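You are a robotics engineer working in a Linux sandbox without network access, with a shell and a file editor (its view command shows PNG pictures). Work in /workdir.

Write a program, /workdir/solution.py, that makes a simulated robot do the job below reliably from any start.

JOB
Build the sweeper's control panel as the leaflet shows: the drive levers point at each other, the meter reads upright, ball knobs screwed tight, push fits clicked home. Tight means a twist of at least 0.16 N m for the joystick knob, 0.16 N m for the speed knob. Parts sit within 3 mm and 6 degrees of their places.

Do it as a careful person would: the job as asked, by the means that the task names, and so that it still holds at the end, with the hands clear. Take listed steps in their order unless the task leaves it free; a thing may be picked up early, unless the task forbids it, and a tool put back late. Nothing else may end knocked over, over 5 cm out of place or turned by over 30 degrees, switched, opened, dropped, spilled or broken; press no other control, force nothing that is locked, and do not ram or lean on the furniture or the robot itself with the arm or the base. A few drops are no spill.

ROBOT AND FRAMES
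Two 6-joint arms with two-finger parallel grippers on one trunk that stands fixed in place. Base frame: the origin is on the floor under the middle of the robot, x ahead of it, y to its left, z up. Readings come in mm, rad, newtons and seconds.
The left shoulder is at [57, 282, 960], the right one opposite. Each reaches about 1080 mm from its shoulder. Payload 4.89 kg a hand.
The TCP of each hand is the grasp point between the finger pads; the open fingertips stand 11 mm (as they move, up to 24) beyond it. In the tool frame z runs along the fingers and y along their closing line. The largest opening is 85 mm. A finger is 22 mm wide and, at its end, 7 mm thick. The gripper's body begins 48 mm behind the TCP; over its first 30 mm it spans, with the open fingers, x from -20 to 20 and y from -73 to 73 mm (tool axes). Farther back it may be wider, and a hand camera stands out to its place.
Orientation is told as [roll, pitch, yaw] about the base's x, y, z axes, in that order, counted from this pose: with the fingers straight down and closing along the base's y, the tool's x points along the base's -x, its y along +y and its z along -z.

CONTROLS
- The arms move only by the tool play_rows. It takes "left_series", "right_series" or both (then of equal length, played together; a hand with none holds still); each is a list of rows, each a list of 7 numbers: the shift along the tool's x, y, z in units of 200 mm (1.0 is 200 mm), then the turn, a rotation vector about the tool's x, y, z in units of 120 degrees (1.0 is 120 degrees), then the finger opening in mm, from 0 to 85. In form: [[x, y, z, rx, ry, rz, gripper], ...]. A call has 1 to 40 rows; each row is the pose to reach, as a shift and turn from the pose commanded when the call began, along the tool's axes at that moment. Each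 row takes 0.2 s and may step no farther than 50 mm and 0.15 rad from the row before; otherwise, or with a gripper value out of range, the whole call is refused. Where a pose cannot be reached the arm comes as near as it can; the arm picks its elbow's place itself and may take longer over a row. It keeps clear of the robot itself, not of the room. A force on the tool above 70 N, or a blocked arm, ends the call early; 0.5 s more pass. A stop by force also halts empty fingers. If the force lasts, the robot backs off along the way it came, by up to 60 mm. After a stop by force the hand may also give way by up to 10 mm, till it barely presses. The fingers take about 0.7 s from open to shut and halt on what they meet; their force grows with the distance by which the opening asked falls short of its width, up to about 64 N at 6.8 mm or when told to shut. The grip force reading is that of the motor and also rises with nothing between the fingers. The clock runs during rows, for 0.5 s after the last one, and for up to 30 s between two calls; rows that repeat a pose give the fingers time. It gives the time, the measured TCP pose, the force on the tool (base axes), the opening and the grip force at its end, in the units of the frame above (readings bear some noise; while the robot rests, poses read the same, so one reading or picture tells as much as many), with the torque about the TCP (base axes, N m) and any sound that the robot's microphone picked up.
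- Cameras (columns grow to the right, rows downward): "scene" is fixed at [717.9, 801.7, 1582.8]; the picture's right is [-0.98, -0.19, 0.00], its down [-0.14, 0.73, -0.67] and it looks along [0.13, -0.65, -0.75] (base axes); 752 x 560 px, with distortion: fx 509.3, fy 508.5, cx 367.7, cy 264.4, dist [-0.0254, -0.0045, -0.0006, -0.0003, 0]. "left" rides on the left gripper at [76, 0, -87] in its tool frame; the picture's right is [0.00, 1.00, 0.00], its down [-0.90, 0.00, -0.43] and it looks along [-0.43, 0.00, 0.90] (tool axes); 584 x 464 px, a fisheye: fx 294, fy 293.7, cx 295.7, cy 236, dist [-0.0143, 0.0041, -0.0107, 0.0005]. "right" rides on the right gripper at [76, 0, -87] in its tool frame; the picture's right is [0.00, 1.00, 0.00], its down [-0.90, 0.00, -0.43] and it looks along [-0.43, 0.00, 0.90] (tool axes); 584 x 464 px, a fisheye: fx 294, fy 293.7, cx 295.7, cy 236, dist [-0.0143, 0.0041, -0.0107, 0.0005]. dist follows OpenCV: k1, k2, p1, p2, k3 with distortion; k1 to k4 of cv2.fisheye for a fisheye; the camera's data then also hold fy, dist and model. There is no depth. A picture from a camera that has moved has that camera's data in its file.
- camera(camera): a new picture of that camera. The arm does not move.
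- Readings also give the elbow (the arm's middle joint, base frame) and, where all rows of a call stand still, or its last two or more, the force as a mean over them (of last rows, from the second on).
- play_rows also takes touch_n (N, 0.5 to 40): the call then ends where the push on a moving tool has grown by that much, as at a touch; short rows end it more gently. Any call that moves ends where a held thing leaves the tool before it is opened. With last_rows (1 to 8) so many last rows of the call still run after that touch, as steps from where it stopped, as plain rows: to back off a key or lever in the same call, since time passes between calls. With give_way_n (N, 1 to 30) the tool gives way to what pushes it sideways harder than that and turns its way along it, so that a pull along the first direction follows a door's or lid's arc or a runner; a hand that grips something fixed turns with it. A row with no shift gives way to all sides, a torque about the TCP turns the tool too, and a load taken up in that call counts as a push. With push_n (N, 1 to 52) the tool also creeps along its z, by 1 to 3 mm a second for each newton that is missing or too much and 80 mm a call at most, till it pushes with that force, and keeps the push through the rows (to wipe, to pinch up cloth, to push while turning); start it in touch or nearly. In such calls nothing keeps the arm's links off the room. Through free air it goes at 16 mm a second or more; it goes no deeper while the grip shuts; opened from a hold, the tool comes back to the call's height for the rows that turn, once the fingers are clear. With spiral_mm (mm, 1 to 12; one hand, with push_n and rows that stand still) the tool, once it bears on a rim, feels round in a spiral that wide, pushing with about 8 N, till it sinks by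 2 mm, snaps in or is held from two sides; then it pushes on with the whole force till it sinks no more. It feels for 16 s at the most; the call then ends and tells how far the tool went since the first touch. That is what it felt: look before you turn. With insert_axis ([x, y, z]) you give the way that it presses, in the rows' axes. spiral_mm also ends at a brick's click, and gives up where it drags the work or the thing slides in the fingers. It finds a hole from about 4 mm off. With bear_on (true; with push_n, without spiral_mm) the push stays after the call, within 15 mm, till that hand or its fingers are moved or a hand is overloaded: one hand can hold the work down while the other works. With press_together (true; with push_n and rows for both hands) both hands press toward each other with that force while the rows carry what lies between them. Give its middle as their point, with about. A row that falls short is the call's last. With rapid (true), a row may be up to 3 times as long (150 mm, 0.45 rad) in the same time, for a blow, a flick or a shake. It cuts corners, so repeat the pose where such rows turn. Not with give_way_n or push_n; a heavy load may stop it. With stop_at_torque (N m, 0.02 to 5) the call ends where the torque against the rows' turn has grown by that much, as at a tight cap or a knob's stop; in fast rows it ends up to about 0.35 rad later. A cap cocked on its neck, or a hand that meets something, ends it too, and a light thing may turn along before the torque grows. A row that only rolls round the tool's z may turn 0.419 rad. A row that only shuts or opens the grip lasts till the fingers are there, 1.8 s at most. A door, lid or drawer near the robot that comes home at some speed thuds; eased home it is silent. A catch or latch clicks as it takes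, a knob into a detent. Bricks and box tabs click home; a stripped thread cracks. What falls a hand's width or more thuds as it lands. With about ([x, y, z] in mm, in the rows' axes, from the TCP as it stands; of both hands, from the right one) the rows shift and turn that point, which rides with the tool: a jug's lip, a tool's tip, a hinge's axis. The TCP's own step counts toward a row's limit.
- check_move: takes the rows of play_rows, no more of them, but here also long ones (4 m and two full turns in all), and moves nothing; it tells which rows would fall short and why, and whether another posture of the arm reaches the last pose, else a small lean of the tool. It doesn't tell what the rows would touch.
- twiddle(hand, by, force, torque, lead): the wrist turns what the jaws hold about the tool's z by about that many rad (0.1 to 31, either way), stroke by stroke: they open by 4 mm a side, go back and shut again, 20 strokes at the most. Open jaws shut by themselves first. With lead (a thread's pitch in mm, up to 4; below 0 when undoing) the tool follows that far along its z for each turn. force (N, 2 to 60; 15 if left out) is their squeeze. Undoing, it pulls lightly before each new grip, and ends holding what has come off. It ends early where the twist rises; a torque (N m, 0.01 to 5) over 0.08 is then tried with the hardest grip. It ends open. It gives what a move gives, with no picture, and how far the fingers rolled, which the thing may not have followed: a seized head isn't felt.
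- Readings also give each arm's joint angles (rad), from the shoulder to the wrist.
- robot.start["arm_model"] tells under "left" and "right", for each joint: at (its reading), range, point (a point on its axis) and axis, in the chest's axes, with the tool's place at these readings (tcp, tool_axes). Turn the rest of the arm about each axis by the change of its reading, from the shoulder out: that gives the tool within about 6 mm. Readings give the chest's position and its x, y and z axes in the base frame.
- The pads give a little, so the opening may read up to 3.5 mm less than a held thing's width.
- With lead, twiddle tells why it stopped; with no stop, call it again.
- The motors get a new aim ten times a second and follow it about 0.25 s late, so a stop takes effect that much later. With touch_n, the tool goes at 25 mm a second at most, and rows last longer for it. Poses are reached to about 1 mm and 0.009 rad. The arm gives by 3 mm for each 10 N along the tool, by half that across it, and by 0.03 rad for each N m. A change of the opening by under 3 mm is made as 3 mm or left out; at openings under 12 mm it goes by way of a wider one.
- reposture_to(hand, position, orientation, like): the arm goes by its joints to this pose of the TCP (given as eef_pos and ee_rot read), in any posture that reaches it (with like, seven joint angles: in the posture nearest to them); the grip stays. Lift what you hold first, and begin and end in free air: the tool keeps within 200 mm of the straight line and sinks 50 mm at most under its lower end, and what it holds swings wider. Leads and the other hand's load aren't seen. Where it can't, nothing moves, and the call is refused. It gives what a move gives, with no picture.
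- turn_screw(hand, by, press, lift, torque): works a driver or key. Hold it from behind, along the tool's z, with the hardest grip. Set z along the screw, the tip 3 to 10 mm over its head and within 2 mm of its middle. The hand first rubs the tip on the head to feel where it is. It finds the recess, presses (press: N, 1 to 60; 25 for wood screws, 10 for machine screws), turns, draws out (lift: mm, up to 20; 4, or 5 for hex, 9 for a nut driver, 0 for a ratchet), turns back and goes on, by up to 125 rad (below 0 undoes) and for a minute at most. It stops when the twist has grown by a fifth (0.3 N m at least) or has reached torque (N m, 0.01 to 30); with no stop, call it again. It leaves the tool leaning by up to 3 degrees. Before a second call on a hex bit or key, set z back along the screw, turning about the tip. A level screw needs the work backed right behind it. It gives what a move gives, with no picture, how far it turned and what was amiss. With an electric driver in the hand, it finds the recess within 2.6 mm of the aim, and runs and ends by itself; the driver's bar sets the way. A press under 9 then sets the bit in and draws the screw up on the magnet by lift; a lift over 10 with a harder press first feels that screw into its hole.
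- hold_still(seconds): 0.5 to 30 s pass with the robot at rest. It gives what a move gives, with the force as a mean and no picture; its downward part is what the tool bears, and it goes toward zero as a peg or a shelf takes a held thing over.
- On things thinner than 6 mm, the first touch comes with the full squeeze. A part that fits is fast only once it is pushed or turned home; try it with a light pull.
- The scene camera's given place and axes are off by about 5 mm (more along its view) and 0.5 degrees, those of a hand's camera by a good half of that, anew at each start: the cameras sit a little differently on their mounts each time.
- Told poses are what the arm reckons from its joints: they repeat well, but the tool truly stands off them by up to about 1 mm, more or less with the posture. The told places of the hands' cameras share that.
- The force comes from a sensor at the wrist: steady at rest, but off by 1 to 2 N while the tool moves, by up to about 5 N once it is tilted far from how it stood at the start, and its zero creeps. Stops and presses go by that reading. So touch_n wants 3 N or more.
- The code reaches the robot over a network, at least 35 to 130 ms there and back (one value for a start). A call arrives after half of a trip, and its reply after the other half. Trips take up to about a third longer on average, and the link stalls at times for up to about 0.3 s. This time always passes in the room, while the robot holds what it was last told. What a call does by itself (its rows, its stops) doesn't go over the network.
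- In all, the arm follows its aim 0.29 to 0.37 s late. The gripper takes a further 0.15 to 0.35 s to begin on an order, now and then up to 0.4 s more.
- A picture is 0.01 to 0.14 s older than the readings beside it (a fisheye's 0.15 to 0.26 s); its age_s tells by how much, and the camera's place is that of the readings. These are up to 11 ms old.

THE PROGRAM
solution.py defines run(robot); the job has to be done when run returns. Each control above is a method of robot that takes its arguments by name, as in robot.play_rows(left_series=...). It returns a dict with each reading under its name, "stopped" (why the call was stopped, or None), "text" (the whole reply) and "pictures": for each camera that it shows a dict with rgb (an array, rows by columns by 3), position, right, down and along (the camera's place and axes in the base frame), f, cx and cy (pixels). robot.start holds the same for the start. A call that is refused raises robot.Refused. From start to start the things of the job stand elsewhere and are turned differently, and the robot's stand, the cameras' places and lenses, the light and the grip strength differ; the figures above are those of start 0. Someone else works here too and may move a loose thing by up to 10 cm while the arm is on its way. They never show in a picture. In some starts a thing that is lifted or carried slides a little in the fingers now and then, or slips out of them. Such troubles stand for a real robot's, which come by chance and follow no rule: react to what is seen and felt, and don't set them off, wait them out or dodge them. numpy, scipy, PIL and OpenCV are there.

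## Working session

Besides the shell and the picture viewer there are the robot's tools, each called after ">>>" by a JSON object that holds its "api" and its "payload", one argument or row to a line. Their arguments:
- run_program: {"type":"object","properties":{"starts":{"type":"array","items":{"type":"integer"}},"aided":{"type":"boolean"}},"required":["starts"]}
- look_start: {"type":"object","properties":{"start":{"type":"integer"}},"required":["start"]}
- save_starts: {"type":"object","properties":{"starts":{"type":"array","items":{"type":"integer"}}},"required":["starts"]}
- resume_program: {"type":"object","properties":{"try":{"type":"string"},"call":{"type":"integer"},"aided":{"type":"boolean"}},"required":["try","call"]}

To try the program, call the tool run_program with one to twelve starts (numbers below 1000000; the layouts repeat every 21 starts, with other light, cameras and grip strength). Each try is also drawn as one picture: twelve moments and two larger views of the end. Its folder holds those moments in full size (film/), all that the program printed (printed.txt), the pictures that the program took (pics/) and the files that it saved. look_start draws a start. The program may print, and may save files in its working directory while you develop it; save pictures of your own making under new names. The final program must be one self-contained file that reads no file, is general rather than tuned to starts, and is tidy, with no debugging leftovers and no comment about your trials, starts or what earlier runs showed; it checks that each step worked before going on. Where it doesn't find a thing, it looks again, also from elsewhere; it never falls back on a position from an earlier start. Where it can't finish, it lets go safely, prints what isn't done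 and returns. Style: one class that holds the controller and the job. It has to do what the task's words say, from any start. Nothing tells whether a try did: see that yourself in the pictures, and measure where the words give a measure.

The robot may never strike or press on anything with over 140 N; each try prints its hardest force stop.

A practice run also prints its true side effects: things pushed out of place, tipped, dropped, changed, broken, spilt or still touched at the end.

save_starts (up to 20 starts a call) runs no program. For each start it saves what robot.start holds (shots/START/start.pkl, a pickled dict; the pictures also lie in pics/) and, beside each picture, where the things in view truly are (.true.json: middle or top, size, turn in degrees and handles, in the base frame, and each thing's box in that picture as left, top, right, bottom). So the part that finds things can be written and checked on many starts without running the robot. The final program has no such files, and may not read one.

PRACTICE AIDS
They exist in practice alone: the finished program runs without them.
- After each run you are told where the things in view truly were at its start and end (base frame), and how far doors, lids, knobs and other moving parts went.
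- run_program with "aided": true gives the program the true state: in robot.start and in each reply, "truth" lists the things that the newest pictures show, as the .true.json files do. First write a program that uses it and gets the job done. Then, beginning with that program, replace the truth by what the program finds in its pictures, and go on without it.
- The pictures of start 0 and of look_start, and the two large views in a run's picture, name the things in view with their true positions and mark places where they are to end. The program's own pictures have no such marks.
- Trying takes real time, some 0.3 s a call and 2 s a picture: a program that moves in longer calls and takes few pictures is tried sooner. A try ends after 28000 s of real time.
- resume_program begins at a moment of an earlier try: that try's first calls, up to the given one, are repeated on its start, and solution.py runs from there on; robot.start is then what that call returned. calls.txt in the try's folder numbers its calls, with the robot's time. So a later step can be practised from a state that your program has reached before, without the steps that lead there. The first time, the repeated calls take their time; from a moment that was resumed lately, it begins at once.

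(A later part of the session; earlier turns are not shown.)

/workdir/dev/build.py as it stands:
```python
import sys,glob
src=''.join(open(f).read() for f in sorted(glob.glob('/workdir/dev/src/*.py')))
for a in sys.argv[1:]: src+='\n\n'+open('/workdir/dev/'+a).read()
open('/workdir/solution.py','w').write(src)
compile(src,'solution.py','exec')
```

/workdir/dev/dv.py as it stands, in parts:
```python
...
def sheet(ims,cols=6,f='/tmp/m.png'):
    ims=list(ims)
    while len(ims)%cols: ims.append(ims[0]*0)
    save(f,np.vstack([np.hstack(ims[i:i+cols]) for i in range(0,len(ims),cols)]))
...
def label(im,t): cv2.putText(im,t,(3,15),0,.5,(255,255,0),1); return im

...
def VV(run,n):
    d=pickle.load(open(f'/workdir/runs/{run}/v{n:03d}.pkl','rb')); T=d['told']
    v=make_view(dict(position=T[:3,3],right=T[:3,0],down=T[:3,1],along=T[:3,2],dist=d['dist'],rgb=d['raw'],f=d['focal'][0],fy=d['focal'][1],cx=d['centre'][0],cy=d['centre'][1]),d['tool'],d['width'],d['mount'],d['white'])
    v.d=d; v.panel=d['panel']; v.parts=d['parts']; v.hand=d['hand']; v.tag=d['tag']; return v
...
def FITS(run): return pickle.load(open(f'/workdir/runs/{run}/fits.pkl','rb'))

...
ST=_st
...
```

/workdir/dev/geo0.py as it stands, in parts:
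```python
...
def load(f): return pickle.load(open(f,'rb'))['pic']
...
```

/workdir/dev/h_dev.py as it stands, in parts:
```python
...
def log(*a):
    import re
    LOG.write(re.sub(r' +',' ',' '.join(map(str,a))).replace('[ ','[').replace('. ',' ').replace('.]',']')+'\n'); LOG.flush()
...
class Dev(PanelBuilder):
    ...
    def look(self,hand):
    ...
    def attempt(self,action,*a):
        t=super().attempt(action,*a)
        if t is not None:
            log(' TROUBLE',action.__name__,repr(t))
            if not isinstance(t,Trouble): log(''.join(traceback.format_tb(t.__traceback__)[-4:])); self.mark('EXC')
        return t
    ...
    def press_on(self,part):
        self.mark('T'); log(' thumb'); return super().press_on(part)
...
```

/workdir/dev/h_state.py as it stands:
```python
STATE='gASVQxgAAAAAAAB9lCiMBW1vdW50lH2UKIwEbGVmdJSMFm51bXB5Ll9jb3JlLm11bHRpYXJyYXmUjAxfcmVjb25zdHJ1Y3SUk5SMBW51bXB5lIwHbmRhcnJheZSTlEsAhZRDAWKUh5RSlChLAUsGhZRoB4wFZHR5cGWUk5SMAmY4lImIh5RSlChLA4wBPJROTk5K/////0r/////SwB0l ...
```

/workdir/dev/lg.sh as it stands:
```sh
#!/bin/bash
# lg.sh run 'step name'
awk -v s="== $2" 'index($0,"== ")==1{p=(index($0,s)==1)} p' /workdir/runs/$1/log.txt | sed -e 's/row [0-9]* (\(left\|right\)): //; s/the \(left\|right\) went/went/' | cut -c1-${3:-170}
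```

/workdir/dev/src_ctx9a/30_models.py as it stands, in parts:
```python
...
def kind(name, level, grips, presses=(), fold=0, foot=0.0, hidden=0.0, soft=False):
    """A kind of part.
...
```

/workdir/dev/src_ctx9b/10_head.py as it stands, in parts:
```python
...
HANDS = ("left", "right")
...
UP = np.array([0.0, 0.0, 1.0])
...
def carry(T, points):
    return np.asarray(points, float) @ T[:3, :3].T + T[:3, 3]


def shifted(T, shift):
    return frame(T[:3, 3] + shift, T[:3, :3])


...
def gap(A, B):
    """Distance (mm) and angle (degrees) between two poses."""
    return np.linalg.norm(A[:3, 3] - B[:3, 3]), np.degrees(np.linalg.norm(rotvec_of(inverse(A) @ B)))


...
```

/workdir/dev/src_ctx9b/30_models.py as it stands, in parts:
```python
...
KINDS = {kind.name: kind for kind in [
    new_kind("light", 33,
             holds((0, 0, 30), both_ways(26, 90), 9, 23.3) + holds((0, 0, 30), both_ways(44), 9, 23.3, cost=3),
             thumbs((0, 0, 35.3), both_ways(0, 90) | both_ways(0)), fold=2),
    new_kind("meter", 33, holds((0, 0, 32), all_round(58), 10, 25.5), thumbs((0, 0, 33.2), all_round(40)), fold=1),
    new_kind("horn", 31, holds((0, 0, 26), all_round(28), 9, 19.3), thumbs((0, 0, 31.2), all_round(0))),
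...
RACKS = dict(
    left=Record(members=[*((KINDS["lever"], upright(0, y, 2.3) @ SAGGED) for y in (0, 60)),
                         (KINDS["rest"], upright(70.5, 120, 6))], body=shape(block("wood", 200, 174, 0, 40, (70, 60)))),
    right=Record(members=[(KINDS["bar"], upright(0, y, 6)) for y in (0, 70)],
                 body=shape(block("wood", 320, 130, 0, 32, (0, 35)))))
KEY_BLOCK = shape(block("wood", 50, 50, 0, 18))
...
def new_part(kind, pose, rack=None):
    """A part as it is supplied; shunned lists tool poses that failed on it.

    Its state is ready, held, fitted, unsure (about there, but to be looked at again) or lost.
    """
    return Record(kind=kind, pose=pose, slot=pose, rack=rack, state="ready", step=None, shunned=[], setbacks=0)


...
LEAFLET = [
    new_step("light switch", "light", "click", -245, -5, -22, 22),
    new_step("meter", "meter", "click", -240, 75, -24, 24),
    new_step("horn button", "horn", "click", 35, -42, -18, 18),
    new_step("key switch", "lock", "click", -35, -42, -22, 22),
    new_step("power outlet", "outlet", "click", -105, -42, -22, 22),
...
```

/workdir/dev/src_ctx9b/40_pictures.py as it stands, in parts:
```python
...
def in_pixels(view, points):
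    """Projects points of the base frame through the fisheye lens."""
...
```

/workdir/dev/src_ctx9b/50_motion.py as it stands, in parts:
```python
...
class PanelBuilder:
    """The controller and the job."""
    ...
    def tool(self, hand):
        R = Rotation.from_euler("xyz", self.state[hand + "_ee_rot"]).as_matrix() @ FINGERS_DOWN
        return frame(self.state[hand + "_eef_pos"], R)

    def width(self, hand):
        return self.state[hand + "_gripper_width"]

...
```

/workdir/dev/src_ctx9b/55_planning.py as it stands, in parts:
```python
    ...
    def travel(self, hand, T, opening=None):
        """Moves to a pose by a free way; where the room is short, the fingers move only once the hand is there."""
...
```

View /workdir/runs/025_start104/film.png

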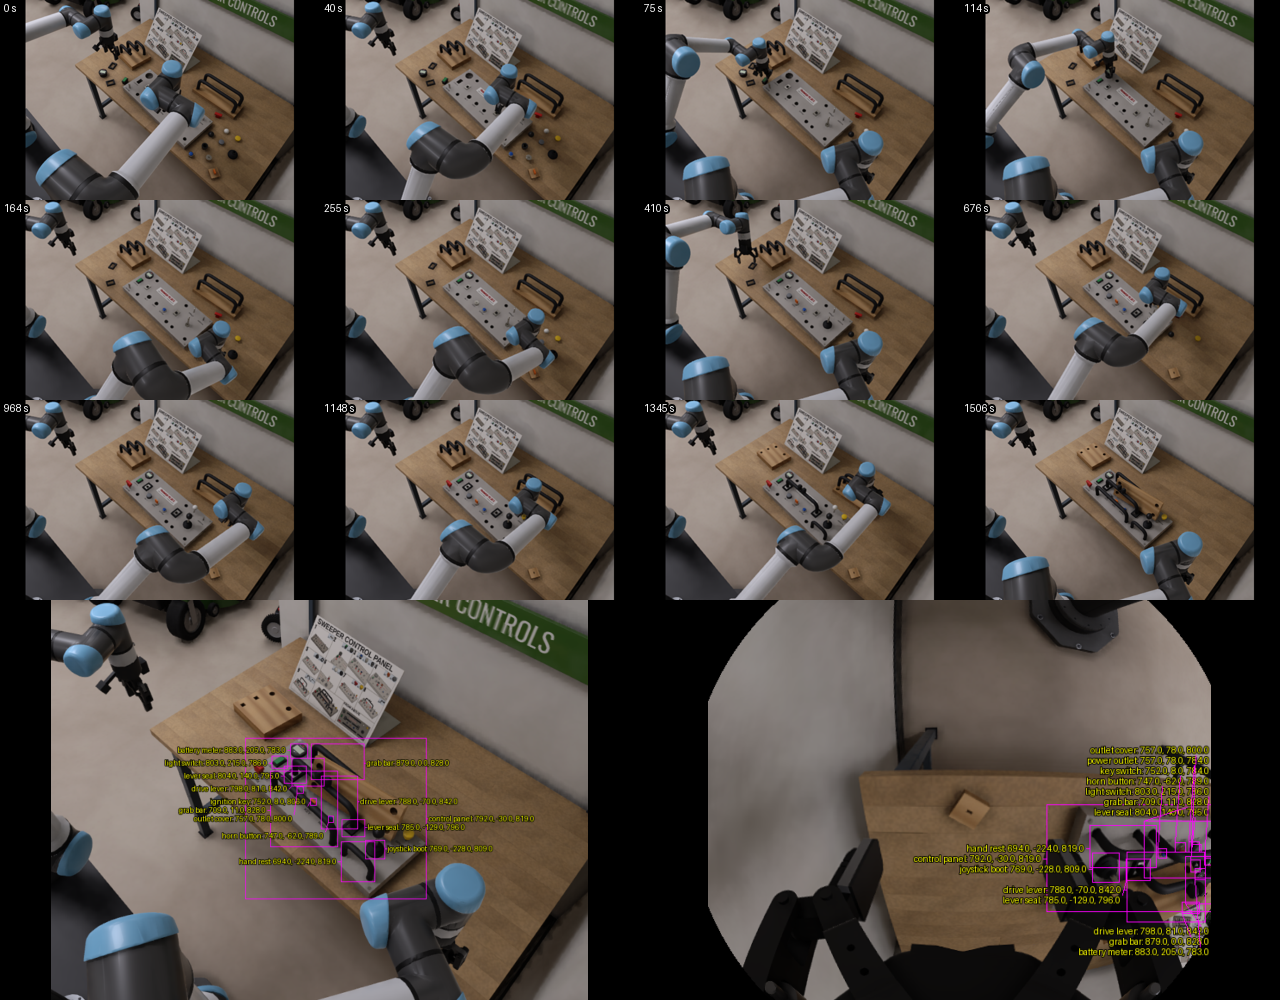

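```bash
cd /workdir/runs; for f in 0{19,20,23,25}*/log.txt; do awk -v f=${f%%/*} '/^== /{s=$3; n=0; if(o!="")print o; o=""} s=="seal" && /inhand/{split($0,a,"[][]"); split(a[2],b," "); o=o" ih"b[3]} s=="seal" && /play touch=5/{split($0,a,"[][]"); split(a[4],b," "); o=o" t"b[3]} s=="seal" && /spira/{o=o" SP"} s=="seal" && /^ after/{split($0,a,"[][]"); split(a[2],b," "); o=o" A"b[3]}' $f; done | tr '\n' '|'; echo; cat ../dev/h_res.py ../dev/h_state.py ../dev/mkstate.py; head -5 025_start104/calls.txt; sed -n '/^def VV/,$p' ../dev/dv.py
```

```text
 ih1 t6.7 A1.2| ih1.3 t4.7 A1.3| ih1.3 t4.7 A1.3| ih1 t4.4 A1.6| ih0.7 t6.9 SP A0.9| ih0.5 t3.6 A0.8| ih0.9 t3.8 A0.7| ih1 t4.7 A0.8| ih0.8 t4.5 A1.1| ih0.7 t5.9 A1.2| ih-0.1 t3.2 A0.7| ih0.4 t3.9 A0.2| ih0.8 t6.3 A1.2| ih0.7 t3.9 A1.3| ih0.8 t3.5 A1| ih0.8 t4.2 A0.9| ih0.8 t6.7 A1.3| ih0.5 t3.1 A1.2| ih0.8 t3.2 A1.1| ih1.1 t3.7 A1| ih-0.2 t3.2 A1.4| ih0.9 t7.6 A1| ih0.9 t3.8 A0.9| ih1 t3.7 A1.2| ih0.7 t4.3 A1.3| ih1 t4.2 A0.9| ih-0 t6.7 A1.1| ih1 t4.7 A0.8| ih0.5 t4.8 A0.5| ih0.4 t3.7 A0.6| ih0.9 t4.8 A1.2| ih1.1 t5.6 SP SP ih-0 t6.8 SP SP ih-0.4 t5.2 A1.7| ih0.8 t4.2 A1.5| ih1.1 t4.4 A1.5|
import base64
def resumed(robot,cls=None):
    S=pickle.loads(base64.b64decode(STATE))
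    robot.start.setdefault('arm_model',S['arm'])
    b=(cls or Dev)(robot); b.mount,b.white,b.panel=S['mount'],S['white'],S['panel']
    b.fixtures=[(RACKS[h].body,T) for h,T in S['fix']]
    b.parts=[Record(kind=KINDS[n],pose=T,state=s) for n,T,s in S['parts']]
    b.opening={h:min(85,b.width(h)) for h in HANDS}; b.n=100
    return b
STEP={s.name:s for s in LEAFLET}
def loc(b,h): return carry(inverse(b.panel[h]),b.tool(h)[:3,3])
def approach(b,st):
    b.tag=st.name; b.goal=None; b.loud=False; print('==',st.name,round(b.state['time']))
    part=sorted([q for q in b.parts if q.kind is st.kind and q.state in('loose','racked')],key=lambda q:q.pose[0,3])[0]
    plan=b.pick_up(part,st); h=plan.hand; print('   picked tilt',round(180-tilt_of(b.tool(h))),'w',b.width(h),plan.hold.width)
    b.travel(h,shifted(plan.goal,UP*(st.depth+12))@inverse(part.in_hand))
    v=b.look(h); f=b.measure_in_hand(h,v)
    if f.support>0.4: part.in_hand=inverse(v.tool)@f.pose
    P=b.measure_panel(h,v,plan.goal[:3,3]).pose
    goal=b.goal=P@inverse(b.panel[h])@plan.goal
    at=lambda z: shifted(goal,UP*z)@inverse(part.in_hand)
    b.follow(h,[at(st.depth+6)]); b.loud=True
    b.slide(h,at(-8),5.0)
    return h,part,at
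def dip(b,h,depth,hold=3):
    T=b.tool(h); down=b.line(T,shifted(T,-UP*depth),2.0)
    b.play(h,down+down[-1:]*hold+down[::-3][1:]+[T,T])
STATE='gASVQxgAAAAAAAB9lCiMBW1vdW50lH2UKIwEbGVmdJSMFm51bXB5Ll9jb3JlLm11bHRpYXJyYXmUjAxfcmVjb25zdHJ1Y3SUk5SMBW51bXB5lIwHbmRhcnJheZSTlEsAhZRDAWKUh5RSlChLAUsGhZRoB4wFZHR5cGWUk5SMAmY4lImIh5RSlChLA4wBPJROTk5K/////0r/////SwB0lGKJQzDfhTrUy9jWv2w6KcDa0wFAecSK5torCcCiBMfgS1vXvzvFEfMGCNS/QKg116Ag4L+UdJRijAVyaWdodJRoBmgJSwCFlGgLh5RSlChLAUsGhZRoEIwCZjiUiYiHlFKUKEsDaBROTk5K/////0r/////SwB0lGKJQzD8n2numZbsv/a96HmtVPa/NJ8pvPpcEMBdekjY7GPNvzilRCa8dt8/cNBJ5JgZ+D+UdJRidYwFd2hpdGWUfZQoaANoBmgJSwCFlGgLh5RSlChLAUsDhZRoE4lDGAAAAAAAoGBAAAAAAAAAX0AAAAAAAIBdQJR0lGJoGGgGaAlLAIWUaAuHlFKUKEsBSwOFlGgfiUMYAAAAAABAY0AAAAAAAGBiQAAAAAAAIGJAlHSUYnWMBXBhbmVslH2UKGgDaAZoCUsAhZRoC4eUUpQoSwFLBEsEhpRoE4lDgO1XgoimLpu/5LQJ/xz97z8AAAAAAAAAANfA6PQa1ohA5LQJ/xz977/tV4KIpi6bvwAAAAAAAAAA6rIXavq1MUAAAAAAAAAAAAAAAAAAAAAA/f//////7z8AAAAAALCIQAAAAAAAAAAAAAAAAAAAAAAAAAAAAAAAAAAAAAAAAPA/lHSUYmgYaAZoCUsAhZRoC4eUUpQoSwFLBEsEhpRoH4lDgBCvAmZNNKG/sAyJtl/77z8AAAAAAAAAAKOO/3WY4IhAsAyJtl/7778QrwJmTTShvwAAAAAAAAAABZyRqoB7M0AAAAAAAAAAAAAAAAAAAAAAAAAAAAAA8D8AAAAAALCIQAAAAAAAAAAAAAAAAAAAAAAAAAAAAAAAAAAAAAAAAPA/lHSUYnWMA2ZpeJRdlCiMBGxlZnSUaAZoCUsAhZRoC4eUUpQoSwFLBEsEhpRoEIwCZjiUiYiHlFKUKEsDaBROTk5K/////0r/////SwB0lGKJQ4AgQ7I62yS3v1WfXx903u8/LGkwEhXHDTzY1T/eboSLQFafXx903u+/H0OyOtskt7+wvG9RzWQYPJ5/FX4sVIBAnlLBuc7zQ7wAAAAAAAAAAAAAAAAAAPA/AAAAAABwh0AAAAAAAAAAAAAAAAAAAAAAAAAAAAAAAAAAAAAAAADwP5R0lGKGlIwFcmlnaHSUaAZoCUsAhZRoC4eUUpQoSwFLBEsEhpRoSIlDgAivRwhfRKS/snirVpT57z8AAAAAAAAAABnzq8R+PpBAsnirVpT5778Ir0cIX0SkvwAAAAAAAAAA76Uwdo+fbcAAAAAAAAAAAAAAAAAAAAAAAAAAAAAA8D8AAAAAAHCHQAAAAAAAAAAAAAAAAAAAAAAAAAAAAAAAAAAAAAAAAPA/lHSUYoaUZYwFcGFydHOUXZQojAVsZXZlcpRoBmgJSwCFlGgLh5RSlChLAUsESwSGlGgQjAJmOJSJiIeUUpQoSwNoFE5OTkr/////Sv////9LAHSUYolDgPEoE0I/Ibe/VZ9fH3Te7z8GHQe/yNhpv9jVP95uhItA9mpi03vZ778fQ7I62yS3vwPsJ2Ody6G/nn8VfixUgEAn3PfJWN6hvwAAAAAAAAAAZwW/eAL77z9mZmZmZoKHQAAAAAAAAAAAAAAAAAAAAAAAAAAAAAAAAAAAAAAAAPA/lHSUYowGcmFja2VklIeUaFdoBmgJSwCFlGgLh5RSlChLAUsESwSGlGheiUOA8SgTQj8ht79Vn18fdN7vPwYdB7/I2Gm/LnAWrHdijUD2amLTe9nvvx9DsjrbJLe/A+wnY53Lob9gcQdjxyiAQCfc98lY3qG/AAAAAAAAAABnBb94AvvvP2ZmZmZmgodAAAAAAAAAAAAAAAAAAAAAAAAAAAAAAAAAAAAAAAAA8D+UdJRiaGKHlIwEcmVzdJRoBmgJSwCFlGgLh5RSlChLAUsESwSGlGheiUOAH0OyOtskt79Vn18fdN7vPwAAAAAAAAAAyLnvRoMNj0BVn18fdN7vvx9DsjrbJLe/AAAAAAAAAACU26ASY5d7QAAAAAAAAAAAAAAAAAAAAAAAAAAAAA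DwPwAAAAAAoIdAAAAAAAAAAAAAAAAAAAAAAAAAAAAAAAAAAAAAAAAA8D+UdJRiaGKHlIwDYmFylGgGaAlLAIWUaAuHlFKUKEsBSwRLBIaUaF6JQ4AIr0cIX0Skv7J4q1aU+e8/AAAAAAAAAAAZ86vEfj6QQLJ4q1aU+e+/CK9HCF9EpL8AAAAAAAAAAO+lMHaPn23AAAAAAAAAAAAAAAAAAAAAAAAAAAAAAPA/AAAAAACgh0AAAAAAAAAAAAAAAAAAAAAAAAAAAAAAAAAAAAAAAADwP5R0lGJoYoeUaHNoBmgJSwCFlGgLh5RSlChLAUsESwSGlGheiUOACK9HCF9EpL+yeKtWlPnvPwAAAAAAAAAAeU+ilkZWkUCyeKtWlPnvvwivRwhfRKS/AAAAAAAAAACN3/SVOvhtwAAAAAAAAAAAAAAAAAAAAAAAAAAAAADwPwAAAAAAoIdAAAAAAAAAAAAAAAAAAAAAAAAAAAAAAAAAAAAAAAAA8D+UdJRiaGKHlIwEc2VhbJRoBmgJSwCFlGgLh5RSlChLAUsESwSGlGheiUOAP6MwOi3tor8aJzekWPrvPz6SMl2x8m0/l0OvoAT2iECOXaAYZvrvv9eJsQV/7aK/yi+6boC1Qz8a9LOF8GhnQBlzjQS3H0g/kkowt9K+bb/PR1eb8f/vP6swuEOEtYhAAAAAAAAAAAAAAAAAAAAAAAAAAAAAAAAAAAAAAAAA8D+UdJRijAZmaXR0ZWSUh5RogmgGaAlLAIWUaAuHlFKUKEsBSwRLBIaUaF6JQ4BdGrhumiGkvyxAeQ5z+e8/CAOdiR+4fT8BJocNpL6IQPRqZeup+e+/b40uoAoipL/IfAUGyuI0P0piN9vZy1TAZk0PXJrIQz/aBcxkGaV9v3mD07DI/+8/yE/LYOW3iEAAAAAAAAAAAAAAAAAAAAAAAAAAAAAAAAAAAAAAAADwP5R0lGJoiYeUjANrZXmUaAZoCUsAhZRoC4eUUpQoSwFLBEsEhpRoXolDgA0pBlo13Z+/ZAH5Se777z+M/xrGm3J0P9wuSQ6skIdAkmEIFz37778kgmQnFMqfv5YXJMsF2Iy/jty7fvNSTEBjiJQ2GoOMv9aBsIAbO3a/loEJ3RX/7z+DUqJlDoGIQAAAAAAAAAAAAAAAAAAAAAAAAAAAAAAAAAAAAAAAAPA/lHSUYmiJh5SMBW1ldGVylGgGaAlLAIWUaAuHlFKUKEsBSwRLBIaUaF6JQ4Cx8Fw9X2mPv6E+1q9a/u8/XWnxc1ltij+0pXAPJGeLQJ9ehe8I/++/QR8y/qNkj78YwLDs9CVKv+co/Tdy7W9AvyYftFmpQ79i8TMi+HKKv0bu+LlQ/+8/4jg9y3Pxh0AAAAAAAAAAAAAAAAAAAAAAAAAAAAAAAAAAAAAAAADwP5R0lGJoiYeUjAhqb3lzdGlja5RoBmgJSwCFlGgLh5RSlChLAUsESwSGlGheiUOAAAAAAAAAsDwAAAAAAADwPwAAAAAAAAAAJhGYbY1wikAAAAAAAADwvwAAAAAAALA8AAAAAAAAAAAh9YmOldF2wAAAAAAAAAAAAAAAAAAAAAAAAAAAAADwPwAAAAAAcIdAAAAAAAAAAAAAAAAAAAAAAAAAAAAAAAAAAAAAAAAA8D+UdJRijAVsb29zZZSHlIwEbG9ja5RoBmgJSwCFlGgLh5RSlChLAUsESwSGlGheiUOAHtCBjYRymL+IRraMP/vvPwm5MrE/3pg/kfcQXNyWh0B5+jwWdv3vv/zTZPeYQ5i/WisvwilCf79oDlzzKyBMQINgGIAe4ny/WUQQmQkMmb+EQXhlWP3vP4R36pBh+IdAAAAAAAAAAAAAAAAAAAAAAAAAAAAAAAAAAAAAAAAA8D+UdJRiaImHlIwEaG9ybpRoBmgJSwCFlGgLh5RSlChLAUsESwSGlGheiUOAa9EbCRu+3j+I3rHR0w/sP6cV7HJ6OZA/poVrx9yBh0DjSXXg9xDsv+PHY5nou94/HYvpEbzYhz/TrYQ3gkAswDdym40dUWU/0WsGZBz1k784I2+Pav7vP7osUZJBIohAAAAAAAAAAAAAAAAAAAAAAAAAAAAAAAAAAAAAAAAA8D+UdJRiaImHlIwFbGlnaHSUaAZoCUsAhZRoC4eUUpQoSwFLBEsEhpRoXolDgNlEGDBTKZW/pWdwJUD+7z8AAAAAAAAAALIyVcoQvYRApWdwJUD+77/ZRBgwUymVvwAAAAAAAAAAfeuYp+ovd0AAAAAAAAAAAAAAAAAAAAAAAAAAAAAA8D8AAAAAAHCHQAAAAAAAAAAAAAAAAAAAAAAAAAAAAAAAAAAAAAAAAPA/lHSUYmiph5SMBWJyb29tlGgGaAlLAIWUaAuHlFKUKEsBSwRLBIaUaF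6JQ4AAAAAAAACwPAAAAAAAAPA/AAAAAAAAAAABNic7OROLQAAAAAAAAPC/AAAAAAAAsDwAAAAAAAAAAAQKd6AHzIDAAAAAAAAAAAAAAAAAAAAAAAAAAAAAAPA/AAAAAABwh0AAAAAAAAAAAAAAAAAAAAAAAAAAAAAAAAAAAAAAAADwP5R0lGJoqYeUjAVicmFrZZRoBmgJSwCFlGgLh5RSlChLAUsESwSGlGheiUOAi366Xvzx1D/zOuTr3zzuPwAAAAAAAAAASVSFpzu1j0DzOuTr3zzuv4t+ul788dQ/AAAAAAAAAAAp8vMdEtN8wAAAAAAAAAAAAAAAAAAAAAAAAAAAAADwPwAAAAAAcIdAAAAAAAAAAAAAAAAAAAAAAAAAAAAAAAAAAAAAAAAA8D+UdJRiaKmHlIwFY292ZXKUaAZoCUsAhZRoC4eUUpQoSwFLBEsEhpRoXolDgNtz1r55OuY/Kg8Q7TsE5z+k8qQrrJ+Hv2tKcqaSo4dAT5vrPsEE57/ke6BqsTrmP35R05QizWG/jtN4M35zX0BmMz+VT2t6P+57EjKqFYQ/OS8Mhm//7z8QezCkjbqIQAAAAAAAAAAAAAAAAAAAAAAAAAAAAAAAAAAAAAAAAPA/lHSUYmiJh5SMBXNwZWVklGgGaAlLAIWUaAuHlFKUKEsBSwRLBIaUaF6JQ4Ah2ZqPV+vlv8p+jSGmT+e/kQi03MKLhz9k1mO1IFeLQIdQcn1BUOc/6BQRjGPr5b92R0JcTphwP4GFUE0xtWLAKEpbgxArdD/8hEJQgdaGP7/e6S1k/+8/ke95IroPikAAAAAAAAAAAAAAAAAAAAAAAAAAAAAAAAAAAAAAAADwP5R0lGJoiYeUjAZvdXRsZXSUaAZoCUsAhZRoC4eUUpQoSwFLBEsEhpRoXolDgHShY2lEvd4/GHYroToR7D/MNbjQ7e4zPyEGk+MypIdA+KhfDy4R7L89Hs3NO73eP09PTBKfDW2/QjFjWmGQX0A2spid7a1qv+ZpzMOqiVc/bMrMtvL/7z/adl/JjAmIQAAAAAAAAAAAAAAAAAAAAAAAAAAAAAAAAAAAAAAAAPA/lHSUYmiJh5SMBGJvb3SUaAZoCUsAhZRoC4eUUpQoSwFLBEsEhpRoXolDgNOoU9OOEN4/m8qdWM4/7D+edkdpyWFoP9qXUmseaohA7eDIx9E/7L+QW170VBDeP7FXH9k20nE/Sxg8Rw55ZsBY8P5P4gJkP7o6hFQ+InO/7NWH3OL/7z8ifJc+fbiIQAAAAAAAAAAAAAAAAAAAAAAAAAAAAAAAAAAAAAAAAPA/lHSUYmiJh5RljANhcm2UfZQojARsZWZ0lH2UKIwCYXSUXZQoRz+T1bqyGBWgRz/UQGOdXko4RwAAAAAAAAAARz/466STyJ9BRz/9+N96Tnq3Rz/5I24uscQzRz+UMXrMTviMZYwFcmFuZ2WUXZQoXZQoR8AHvIn0Cih4R0AHvIn0Cih4ZV2UKEe/+odp7CzkZUc//0a86FM7EGVdlChHAAAAAAAAAABHAAAAAAAAAABlXZQoRz+h37k4m1IAR0AG5hKDkELZZV2UKEe/8m5Dqnm7rkdAEw8an752yWVdlChHwAe8ifQKKHhHQAe8ifQKKHhlXZQoR8AIb0SRKYiQR0AIb0SRKYiQZWWMBXBvaW50lF2UKF2UKEdATgAAAAAAAEdAekAAAAAAAEcAAAAAAAAAAGVdlChHQEymZmZmZmZHQHGgAAAAAABHAAAAAAAAAABlXZQoR0BMpmZmZmZmR0BxoAAAAAAARwAAAAAAAAAAZV2UKEdAaAMzMzMzM0dAeaZmZmZmZkdAeT5mZmZmZmVdlChHQIGwzMzMzM1HQHkzMzMzMzNHQHHuZmZmZmZlXZQoR0CBnZmZmZmaR0BxQzMzMzMzR0Bx7mZmZmZmZV2UKEdAhLzMzMzMzUdAcSTMzMzMzUdAZ1mZmZmZmmVljARheGlzlF2UKF2UKEcAAAAAAAAAAEcAAAAAAAAAAEe/8AAAAAAAAGVdlChHP5Pdl/YrauhHP+/+XJHRTjxHAAAAAAAAAABlXZQoRwAAAAAAAAAARwAAAAAAAAAARwAAAAAAAAAAZV2UKEc/k92X9itq6Ec/7/5ckdFOPEcAAAAAAAAAAGVdlChHv5Pdl/YrauhHv+/+XJHRTjxHAAAAAAAAAABlXZQoRz/v/lyR0U48R7+T3Zf2K2roR79DqSowVTJhZV2UKEc/Q6kqMFUyYUe/M6kqMFUyYUc/8AAAAAAAAGVljAZzbGlkZXOUXZQoiYmJiYmJiWWMA3RjcJRdlChHQIS8AAAAAABHQHEmZmZmZmZHQEZmZmZmZmZljAl0b29sX2F4ZXOUXZQoXZQoR7/wAAAAAAAAR7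86NuLrHEMtRz9DqSowVTJhZV2UKEe/Ojbi6xxDLUc/8AAAAAAAAEc/M6kqMFUyYWVdlChHv0OpKjBVMmFHPzOpKjBVMmFHv/AAAAAAAABlZXWMBXJpZ2h0lH2UKGj3XZQoRz/PrcCYCyQgRz+3JRwZOzppRwAAAAAAAAAARz/6OjRD1GsnRz/7sYVIqbz9Rz/5J7CzkZJkRz/P+CK77Kq5ZWj5XZQoXZQoR8AHvIn0Cih4R0AHvIn0Cih4ZV2UKEe/+odp7CzkZUc//0a86FM7EGVdlChHAAAAAAAAAABHAAAAAAAAAABlXZQoRz+h37k4m1IAR0AG5hKDkELZZV2UKEe/8m5Dqnm7rkdAEw8an752yWVdlChHwAe8ifQKKHhHQAe8ifQKKHhlXZQoR8AIb0SRKYiQR0AIb0SRKYiQZWVqAgEAAF2UKF2UKEdATgAAAAAAAEfAekAAAAAAAEcAAAAAAAAAAGVdlChHQDozMzMzMzNHwHHjMzMzMzNHAAAAAAAAAABlXZQoR0A6MzMzMzMzR8Bx4zMzMzMzRwAAAAAAAAAAZV2UKEdAV+AAAAAAAEfAeTzMzMzMzUdAenTMzMzMzWVdlChHQH1szMzMzM1HwHNQAAAAAABHQHaTMzMzMzNlXZQoR0B7ezMzMzMzR8BnPMzMzMzNR0B2kzMzMzMzZV2UKEdAgMZmZmZmZkfAZDAAAAAAAEdAcFTMzMzMzWVlagsBAABdlChdlChHAAAAAAAAAABHAAAAAAAAAABHP/AAAAAAAABlXZQoR7/PWOIZZSvURz/vBiTdLxqgRwAAAAAAAAAAZV2UKEcAAAAAAAAAAEcAAAAAAAAAAEcAAAAAAAAAAGVdlChHv89Y4hllK9RHP+8GJN0vGqBHAAAAAAAAAABlXZQoRz/PWOIZZSvUR7/vBiTdLxqgRwAAAAAAAAAAZV2UKEe/7wYk3S8aoEe/z1jiGWUr1Ee/UgW8AaNuL2VdlChHP1bwBo24usdHv1IFvAGjbi9Hv/AAAAAAAABlZWoUAQAAXZQoiYmJiYmJiWVqFgEAAF2UKEdAgMczMzMzM0fAZDZmZmZmZkdAXdMzMzMzM2VqGAEAAF2UKF2UKEe/8AAAAAAAAEc/YtdzGPxQSEe/VvAGjbi6x2VdlChHP2LXcxj8UEhHP/AAAAAAAABHv1IFvAGjbi9lXZQoRz9W8AaNuLrHR79SBbwBo24vR7/wAAAAAAAAZWV1dXUu'
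import sys,pickle,base64,glob
exec(open('/workdir/dev/dv.py').read())
run,n=sys.argv[1],int(sys.argv[2])
L=lambda k: pickle.load(open(f'/workdir/runs/{run}/v{k:03d}.pkl','rb'))
S=dict(mount={},white={},panel={})
for k in range(1,n+1):
    d=L(k); 
    if d['tag']!='':
        for key in S: 
            if key in d and key!='parts' and key!='fix': S[key][d['hand']]=d[key]
        if 'fix' not in S:
            P=d['parts']; lev=[T for nm,T,s in P if nm=='lever'][0]; bar=[T for nm,T,s in P if nm=='bar'][0]
            S['fix']=[('left',lev@inverse(RACKS['left'].members[0][1])),('right',bar@inverse(RACKS['right'].members[0][1]))]
S['parts']=L(n)['parts']; S['arm']=pickle.load(open('/workdir/shots/0/start.pkl','rb'))['arm_model']
open('/workdir/dev/h_state.py','w').write('STATE=%r\n'%base64.b64encode(pickle.dumps(S)).decode())
for nm,T,s in S['parts']: print(nm,s,show(T))
1 2.9 s play_rows
2 5.4 s play_rows
3 5.5 s camera
4 9.5 s play_rows
5 9.6 s camera
def VV(run,n):
    d=pickle.load(open(f'/workdir/runs/{run}/v{n:03d}.pkl','rb')); T=d['told']
    v=make_view(dict(position=T[:3,3],right=T[:3,0],down=T[:3,1],along=T[:3,2],dist=d['dist'],rgb=d['raw'],f=d['focal'][0],fy=d['focal'][1],cx=d['centre'][0],cy=d['centre'][1]),d['tool'],d['width'],d['mount'],d['white'])
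    v.d=d; v.panel=d['panel']; v.parts=d['parts']; v.hand=d['hand']; v.tag=d['tag']; return v
def crop(v,p,half=60,size=360,gain=.6):
    c=in_pixels(v,p); k=size/(2*half); M=np.array([[-k,0,k*c[0]+size/2],[0,-k,k*c[1]+size/2]])
    return cv2.warpAffine((255*np.clip(v.rgb*gain,0,1)**.6).astype(np.uint8),M,(size,size),flags=cv2.INTER_CUBIC)
def FITS(run): return pickle.load(open(f'/workdir/runs/{run}/fits.pkl','rb'))

def rel(A,B):
    D=inverse(A)@B; return np.r_[D[:3,3],np.degrees(rotvec_of(D))].round(1)

ST=_st
def rebuild(run,n):
    """builder in the state of view n"""
    d=pickle.load(open(f'/workdir/runs/{run}/v{n:03d}.pkl','rb')); b=PanelBuilder(Record(start=ST))
    b.panel={h:d['panel'] for h in HANDS}
    b.fixtures={k:((KEY_BLOCK if k=='key' else RACKS[k].body),T) for k,T in d['fixtures'].items()}
    for k,X,s in d['parts']:
        b.parts.append(new_part(KINDS[k],X)); b.parts[-1].state=s if s!='held' else 'lost'
    b.d=d; return b
```

```bash
cd /workdir/dev; export OMP_NUM_THREADS=1 OPENBLAS_NUM_THREADS=1; cat > t53.py <<'E'
from dv import *
run='025_start101'; ims=[]
for f in FITS(run):
    if f[0]=='lying' and len(f[2])==4:
        m=carry(f[3],UP*12.5)
        for n in f[2]:
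            v=VV(run,n); c=in_pixels(v,m); k=160/70
            M=np.array([[-k,0,k*c[0]+80],[0,-k,k*c[1]+80]])
            ims.append(label(cv2.warpAffine(v.raw,M,(160,160),flags=cv2.INTER_CUBIC),str(n)))
sheet(ims,8)
E
python t53.py
```

```text
(no output)
```

View /tmp/m.png

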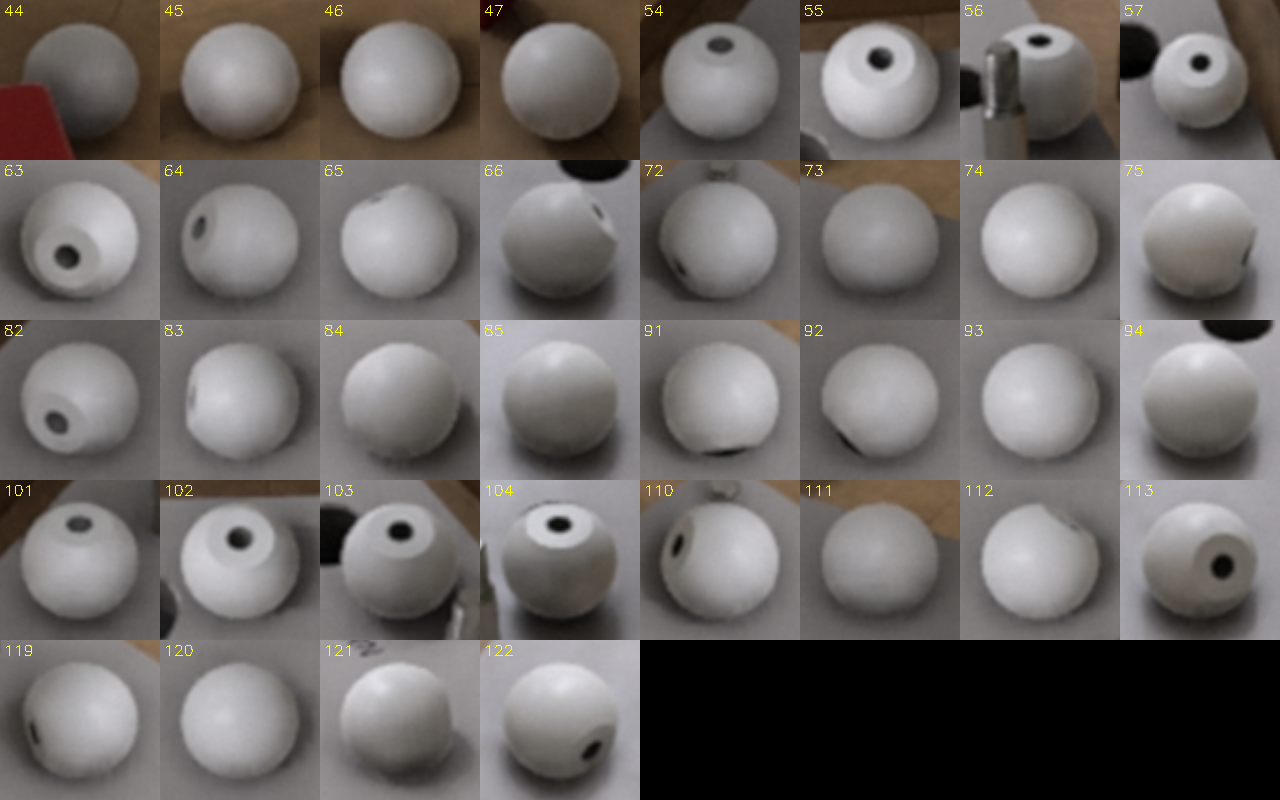

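```bash
cd /workdir/dev; export OMP_NUM_THREADS=1 OPENBLAS_NUM_THREADS=1; cat > mkstate.py <<'E'
import sys,pickle,base64,zlib
exec(open('/workdir/dev/dv.py').read())
run,n=sys.argv[1],int(sys.argv[2])
L=lambda k: pickle.load(open(f'/workdir/runs/{run}/v{k:03d}.pkl','rb'))
S=dict(mount={},white={},panel={})
for k in range(1,n+1):
    d=L(k)
    if d['tag']!='':
        for key in ('mount','white','panel'): S[key][d['hand']]=d[key]
        S.setdefault('slots',[T for _,T,_ in d['parts']])
S.update(parts=d['parts'],fixtures=d['fixtures'],arms={h:vars(a) for h,a in PanelBuilder(Record(start=ST)).arms.items()},n=n,call=d['call'],tag=d['tag'])
open('/workdir/dev/h_state.py','w').write('STATE=%r\n'%base64.b64encode(zlib.compress(pickle.dumps(S))).decode())
print('call',d['call'],d['tag'],d['hand'],[(nm,s) for nm,T,s in d['parts'] if s not in('ready','fitted')])
E
cat > h_res.py <<'E'
import base64,zlib
STEP={s.name:s for s in LEAFLET}
def resumed(robot):
    S=pickle.loads(zlib.decompress(base64.b64decode(STATE)))
    if 'arm_model' not in robot.start: Dev.read_arm=lambda self,h: Record(**S['arms'][h])
    b=Dev(robot); b.mount,b.white,b.panel=S['mount'],S['white'],S['panel']
    b.fixtures={k:((KEY_BLOCK if k=='key' else RACKS[k].body),T) for k,T in S['fixtures'].items()}
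    for (n,T,s),slot in zip(S['parts'],S['slots']):
        p=new_part(KINDS[n],slot,dict(lever='left',rest='left',bar='right').get(n)); p.pose,p.state=T,s; b.parts.append(p)
        if s=='fitted': p.step=min([q for q in LEAFLET if q.kind is p.kind],key=lambda q:gap(b.panel['left']@q.place,T)[0])
    b.opening={h:min(85,b.width(h)) for h in HANDS}; b.n=S['n']; b.calls=S['call']; b.tag=S['tag']
    return b
def steps(b,*names):
    for n in names:
        b.tag=n; b.marks=[]; b.goal=None; log('==',n,b.calls); t=b.attempt(b.do_step,STEP[n]); print(n,''.join(b.marks),t or '')
def tz(b,name):
    for t in b.truth or []:
        if t['name']==name: log('   TRUTH',name,t['centre'],t.get('foot_top_z'))
E
python mkstate.py 025_start101 27; cat > h_x.py <<'E'

def run(robot):
    b=resumed(robot); b.loud=True
    b.travel('right',shifted(b.tool('right'),UP*5))
    steps(b,'ignition key'); b.look('right'); tz(b,'ignition key'); tz(b,'key switch')
    key=[p for p in b.parts if p.kind.name=='key'][0]; b.sounds=''; b.press_on(key); b.look('right'); tz(b,'ignition key')
E
python build.py h_dev.py h_state.py h_res.py h_x.py; sed -n 130,150p ../runs/025_start101/calls.txt | tr '\n' ';'; grep -h "key switch" -A0 ../runs/025_start101/log.txt;  ./lg.sh 025_start101 'key switch'; for r in 102 107; do ./lg.sh 025_start$r 'ignition key' | tail -6; done
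```

```text
call 135 ignition key right []
130 252.8 s play_rows;131 254.8 s play_rows;132 256.7 s play_rows;133 260.6 s play_rows;134 263.8 s play_rows;135 263.9 s camera;136 265.1 s play_rows;137 267.8 s play_rows;138 268.9 s play_rows;139 270.0 s play_rows;140 271.9 s play_rows;141 274.1 s play_rows;142 282.6 s play_rows;143 282.7 s camera;144 283.9 s play_rows;145 285.7 s play_rows;146 286.9 s play_rows;147 289.1 s play_rows;148 291.6 s play_rows;149 296.6 s play_rows;150 296.7 s camera;== key switch 86 164
== key switch 86 164
 plan right part [658.2 -436.7 750 -90 0 ] tool [658.2 -436.7 797.3] z [0 0 -10] w31 pt(0, 0, 30) -> GOAL [767.8 40.1 768 -88.2 0 ] depth 22 cost 2 cpu 0.2
 measure v22 d=[-0.1 0.9 0 0 0 -7.4] n72 s 0.68 a 0.99 
 inhand v23 d=[0.2 0 0.2 0.2 0 1.6] n58 s 0.87 w 31.5 tilt 0 views 1
 [97 188s] play touch=5 [-0.4 0.1 1.5 -0.2 0 -0 ] F [-0.1 -0.4 2.4] w 31.5 g 39.0 touch
 [98 189s] play touch=8 [-0.5 0.2 1.5 -0.2 0 -0 ] F [0.2 -0.2 1.7] w 31.5 g 38.6 touch
 [99 190s] play [-0.2 0.5 0.4 -0 -0.1 -0 ] F [-2.9 -2.7 15.3] w 31.5 g 38.6 heard: snap
 push (46, 1.0) 15
 inhand v37 d=[-0.3 0.2 0 0 0 0.2] n10 s 0.82 w 8.1 tilt 0 views 1
 [168 366s] play touch=5 [-0.1 0.4 14.6 -0 -0.3 -0.1] F [0.2 0.7 2 ] w 8.1 g 49.5 touch
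 [169 368s] play touch=9 [-0.1 0.3 14.3 -0 -0.3 -0.1] F [-0.2 0.3 0.4] w 8.1 g 49.9 touch
 [170 371s] play push_=10 spira=4 [-0.4 -0.4 0.2 -0.1 -0.3 -0.1] F [0.4 1.3 1.8] w 8.1 g 49.4 went: [-0.2, 0.1, -4.0] | heard: snap | sank
 [171 372s] play touch=8 [-0.4 -0.3 0.2 -0.1 -0.3 -0.1] F [0.5 1.2 2 ] w 8.1 g 49.4 touch
 push (46, 1.0) 0
 inhand v27 d=[0.1 -0 -0 -0 -0 -0.1] n10 s 0.74 w 7.9 tilt 0 views 1
 [136 260s] play touch=5 [0.6 -0.1 14.6 0.2 -0.1 0 ] F [-0.5 -0.5 0.1] w 7.9 g 56.4 touch
 [137 262s] play touch=9 [0.6 -0.1 14.5 0.2 -0.2 0 ] F [-0.6 -0.3 1.7] w 7.9 g 56.4 touch
 [138 266s] play push_=10 spira=4 [-0.4 -1.2 0.2 -0.1 -0.1 0 ] F [1.1 0.3 1.9] w 7.9 g 56.6 went: [-0.7, 1.0, -14.4] | heard: snap | sank
 [139 267s] play touch=8 [-0.4 -1.2 0.2 -0.1 -0.1 0 ] F [0.9 -0.2 1.2] w 7.9 g 56.3 touch
 push (46, 1.0) 0
```

```bash
cd /workdir/dev; wc -l src/*.py; ls
```

```text
   114 src/10_head.py
   254 src/20_shapes.py
   252 src/30_models.py
   252 src/40_pictures.py
    85 src/45_finding.py
   150 src/47_searching.py
   201 src/50_motion.py
   275 src/55_planning.py
   317 src/60_seeing.py
   306 src/70_job.py
  2206 total
ba.py
balls.pkl
base0.py
build.py
cal008.pkl
cs.py
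done.pkl
done_old.pkl
dv.py
ed.py
geo0.py
h_dev.py
h_drop.py
h_exp1.py
h_exp2.py
h_exp3.py
h_exp4.py
h_exp5.py
h_exp6.py
h_exp7.py
h_exp8.py
h_move.py
h_res.py
h_state.py
h_survey.py
h_x.py
kin0.py
lg.sh
lint.py
mkstate.py
mock.py
mont.py
pp.sh
src
src_ctx6a
src_ctx7a
src_ctx8a
src_ctx8b
src_ctx9a
src_ctx9b
sum1.py
sv.py
t1.py
t10.py
t11.py
t12.py
t13.py
t14.py
t15.py
t16.py
t17.py
t18.py
t19.py
t2.py
t20.py
t21.py
t22.py
t23.py
t24.py
t25.py
t26.py
t27.py
t28.py
t29.py
t3.py
t30.py
t31.py
t32.py
t33.py
t34.py
t35.py
t36.py
t37.py
t38.py
t39.py
t4.py
t40.py
t41.py
t42.py
t43.py
t44.py
t45.py
t46.py
t47.py
t48.py
t49.py
t5.py
t50.py
t51.py
t52.py
t53.py
t6.py
t7.py
t8.py
t9.py
truth21.pkl
```

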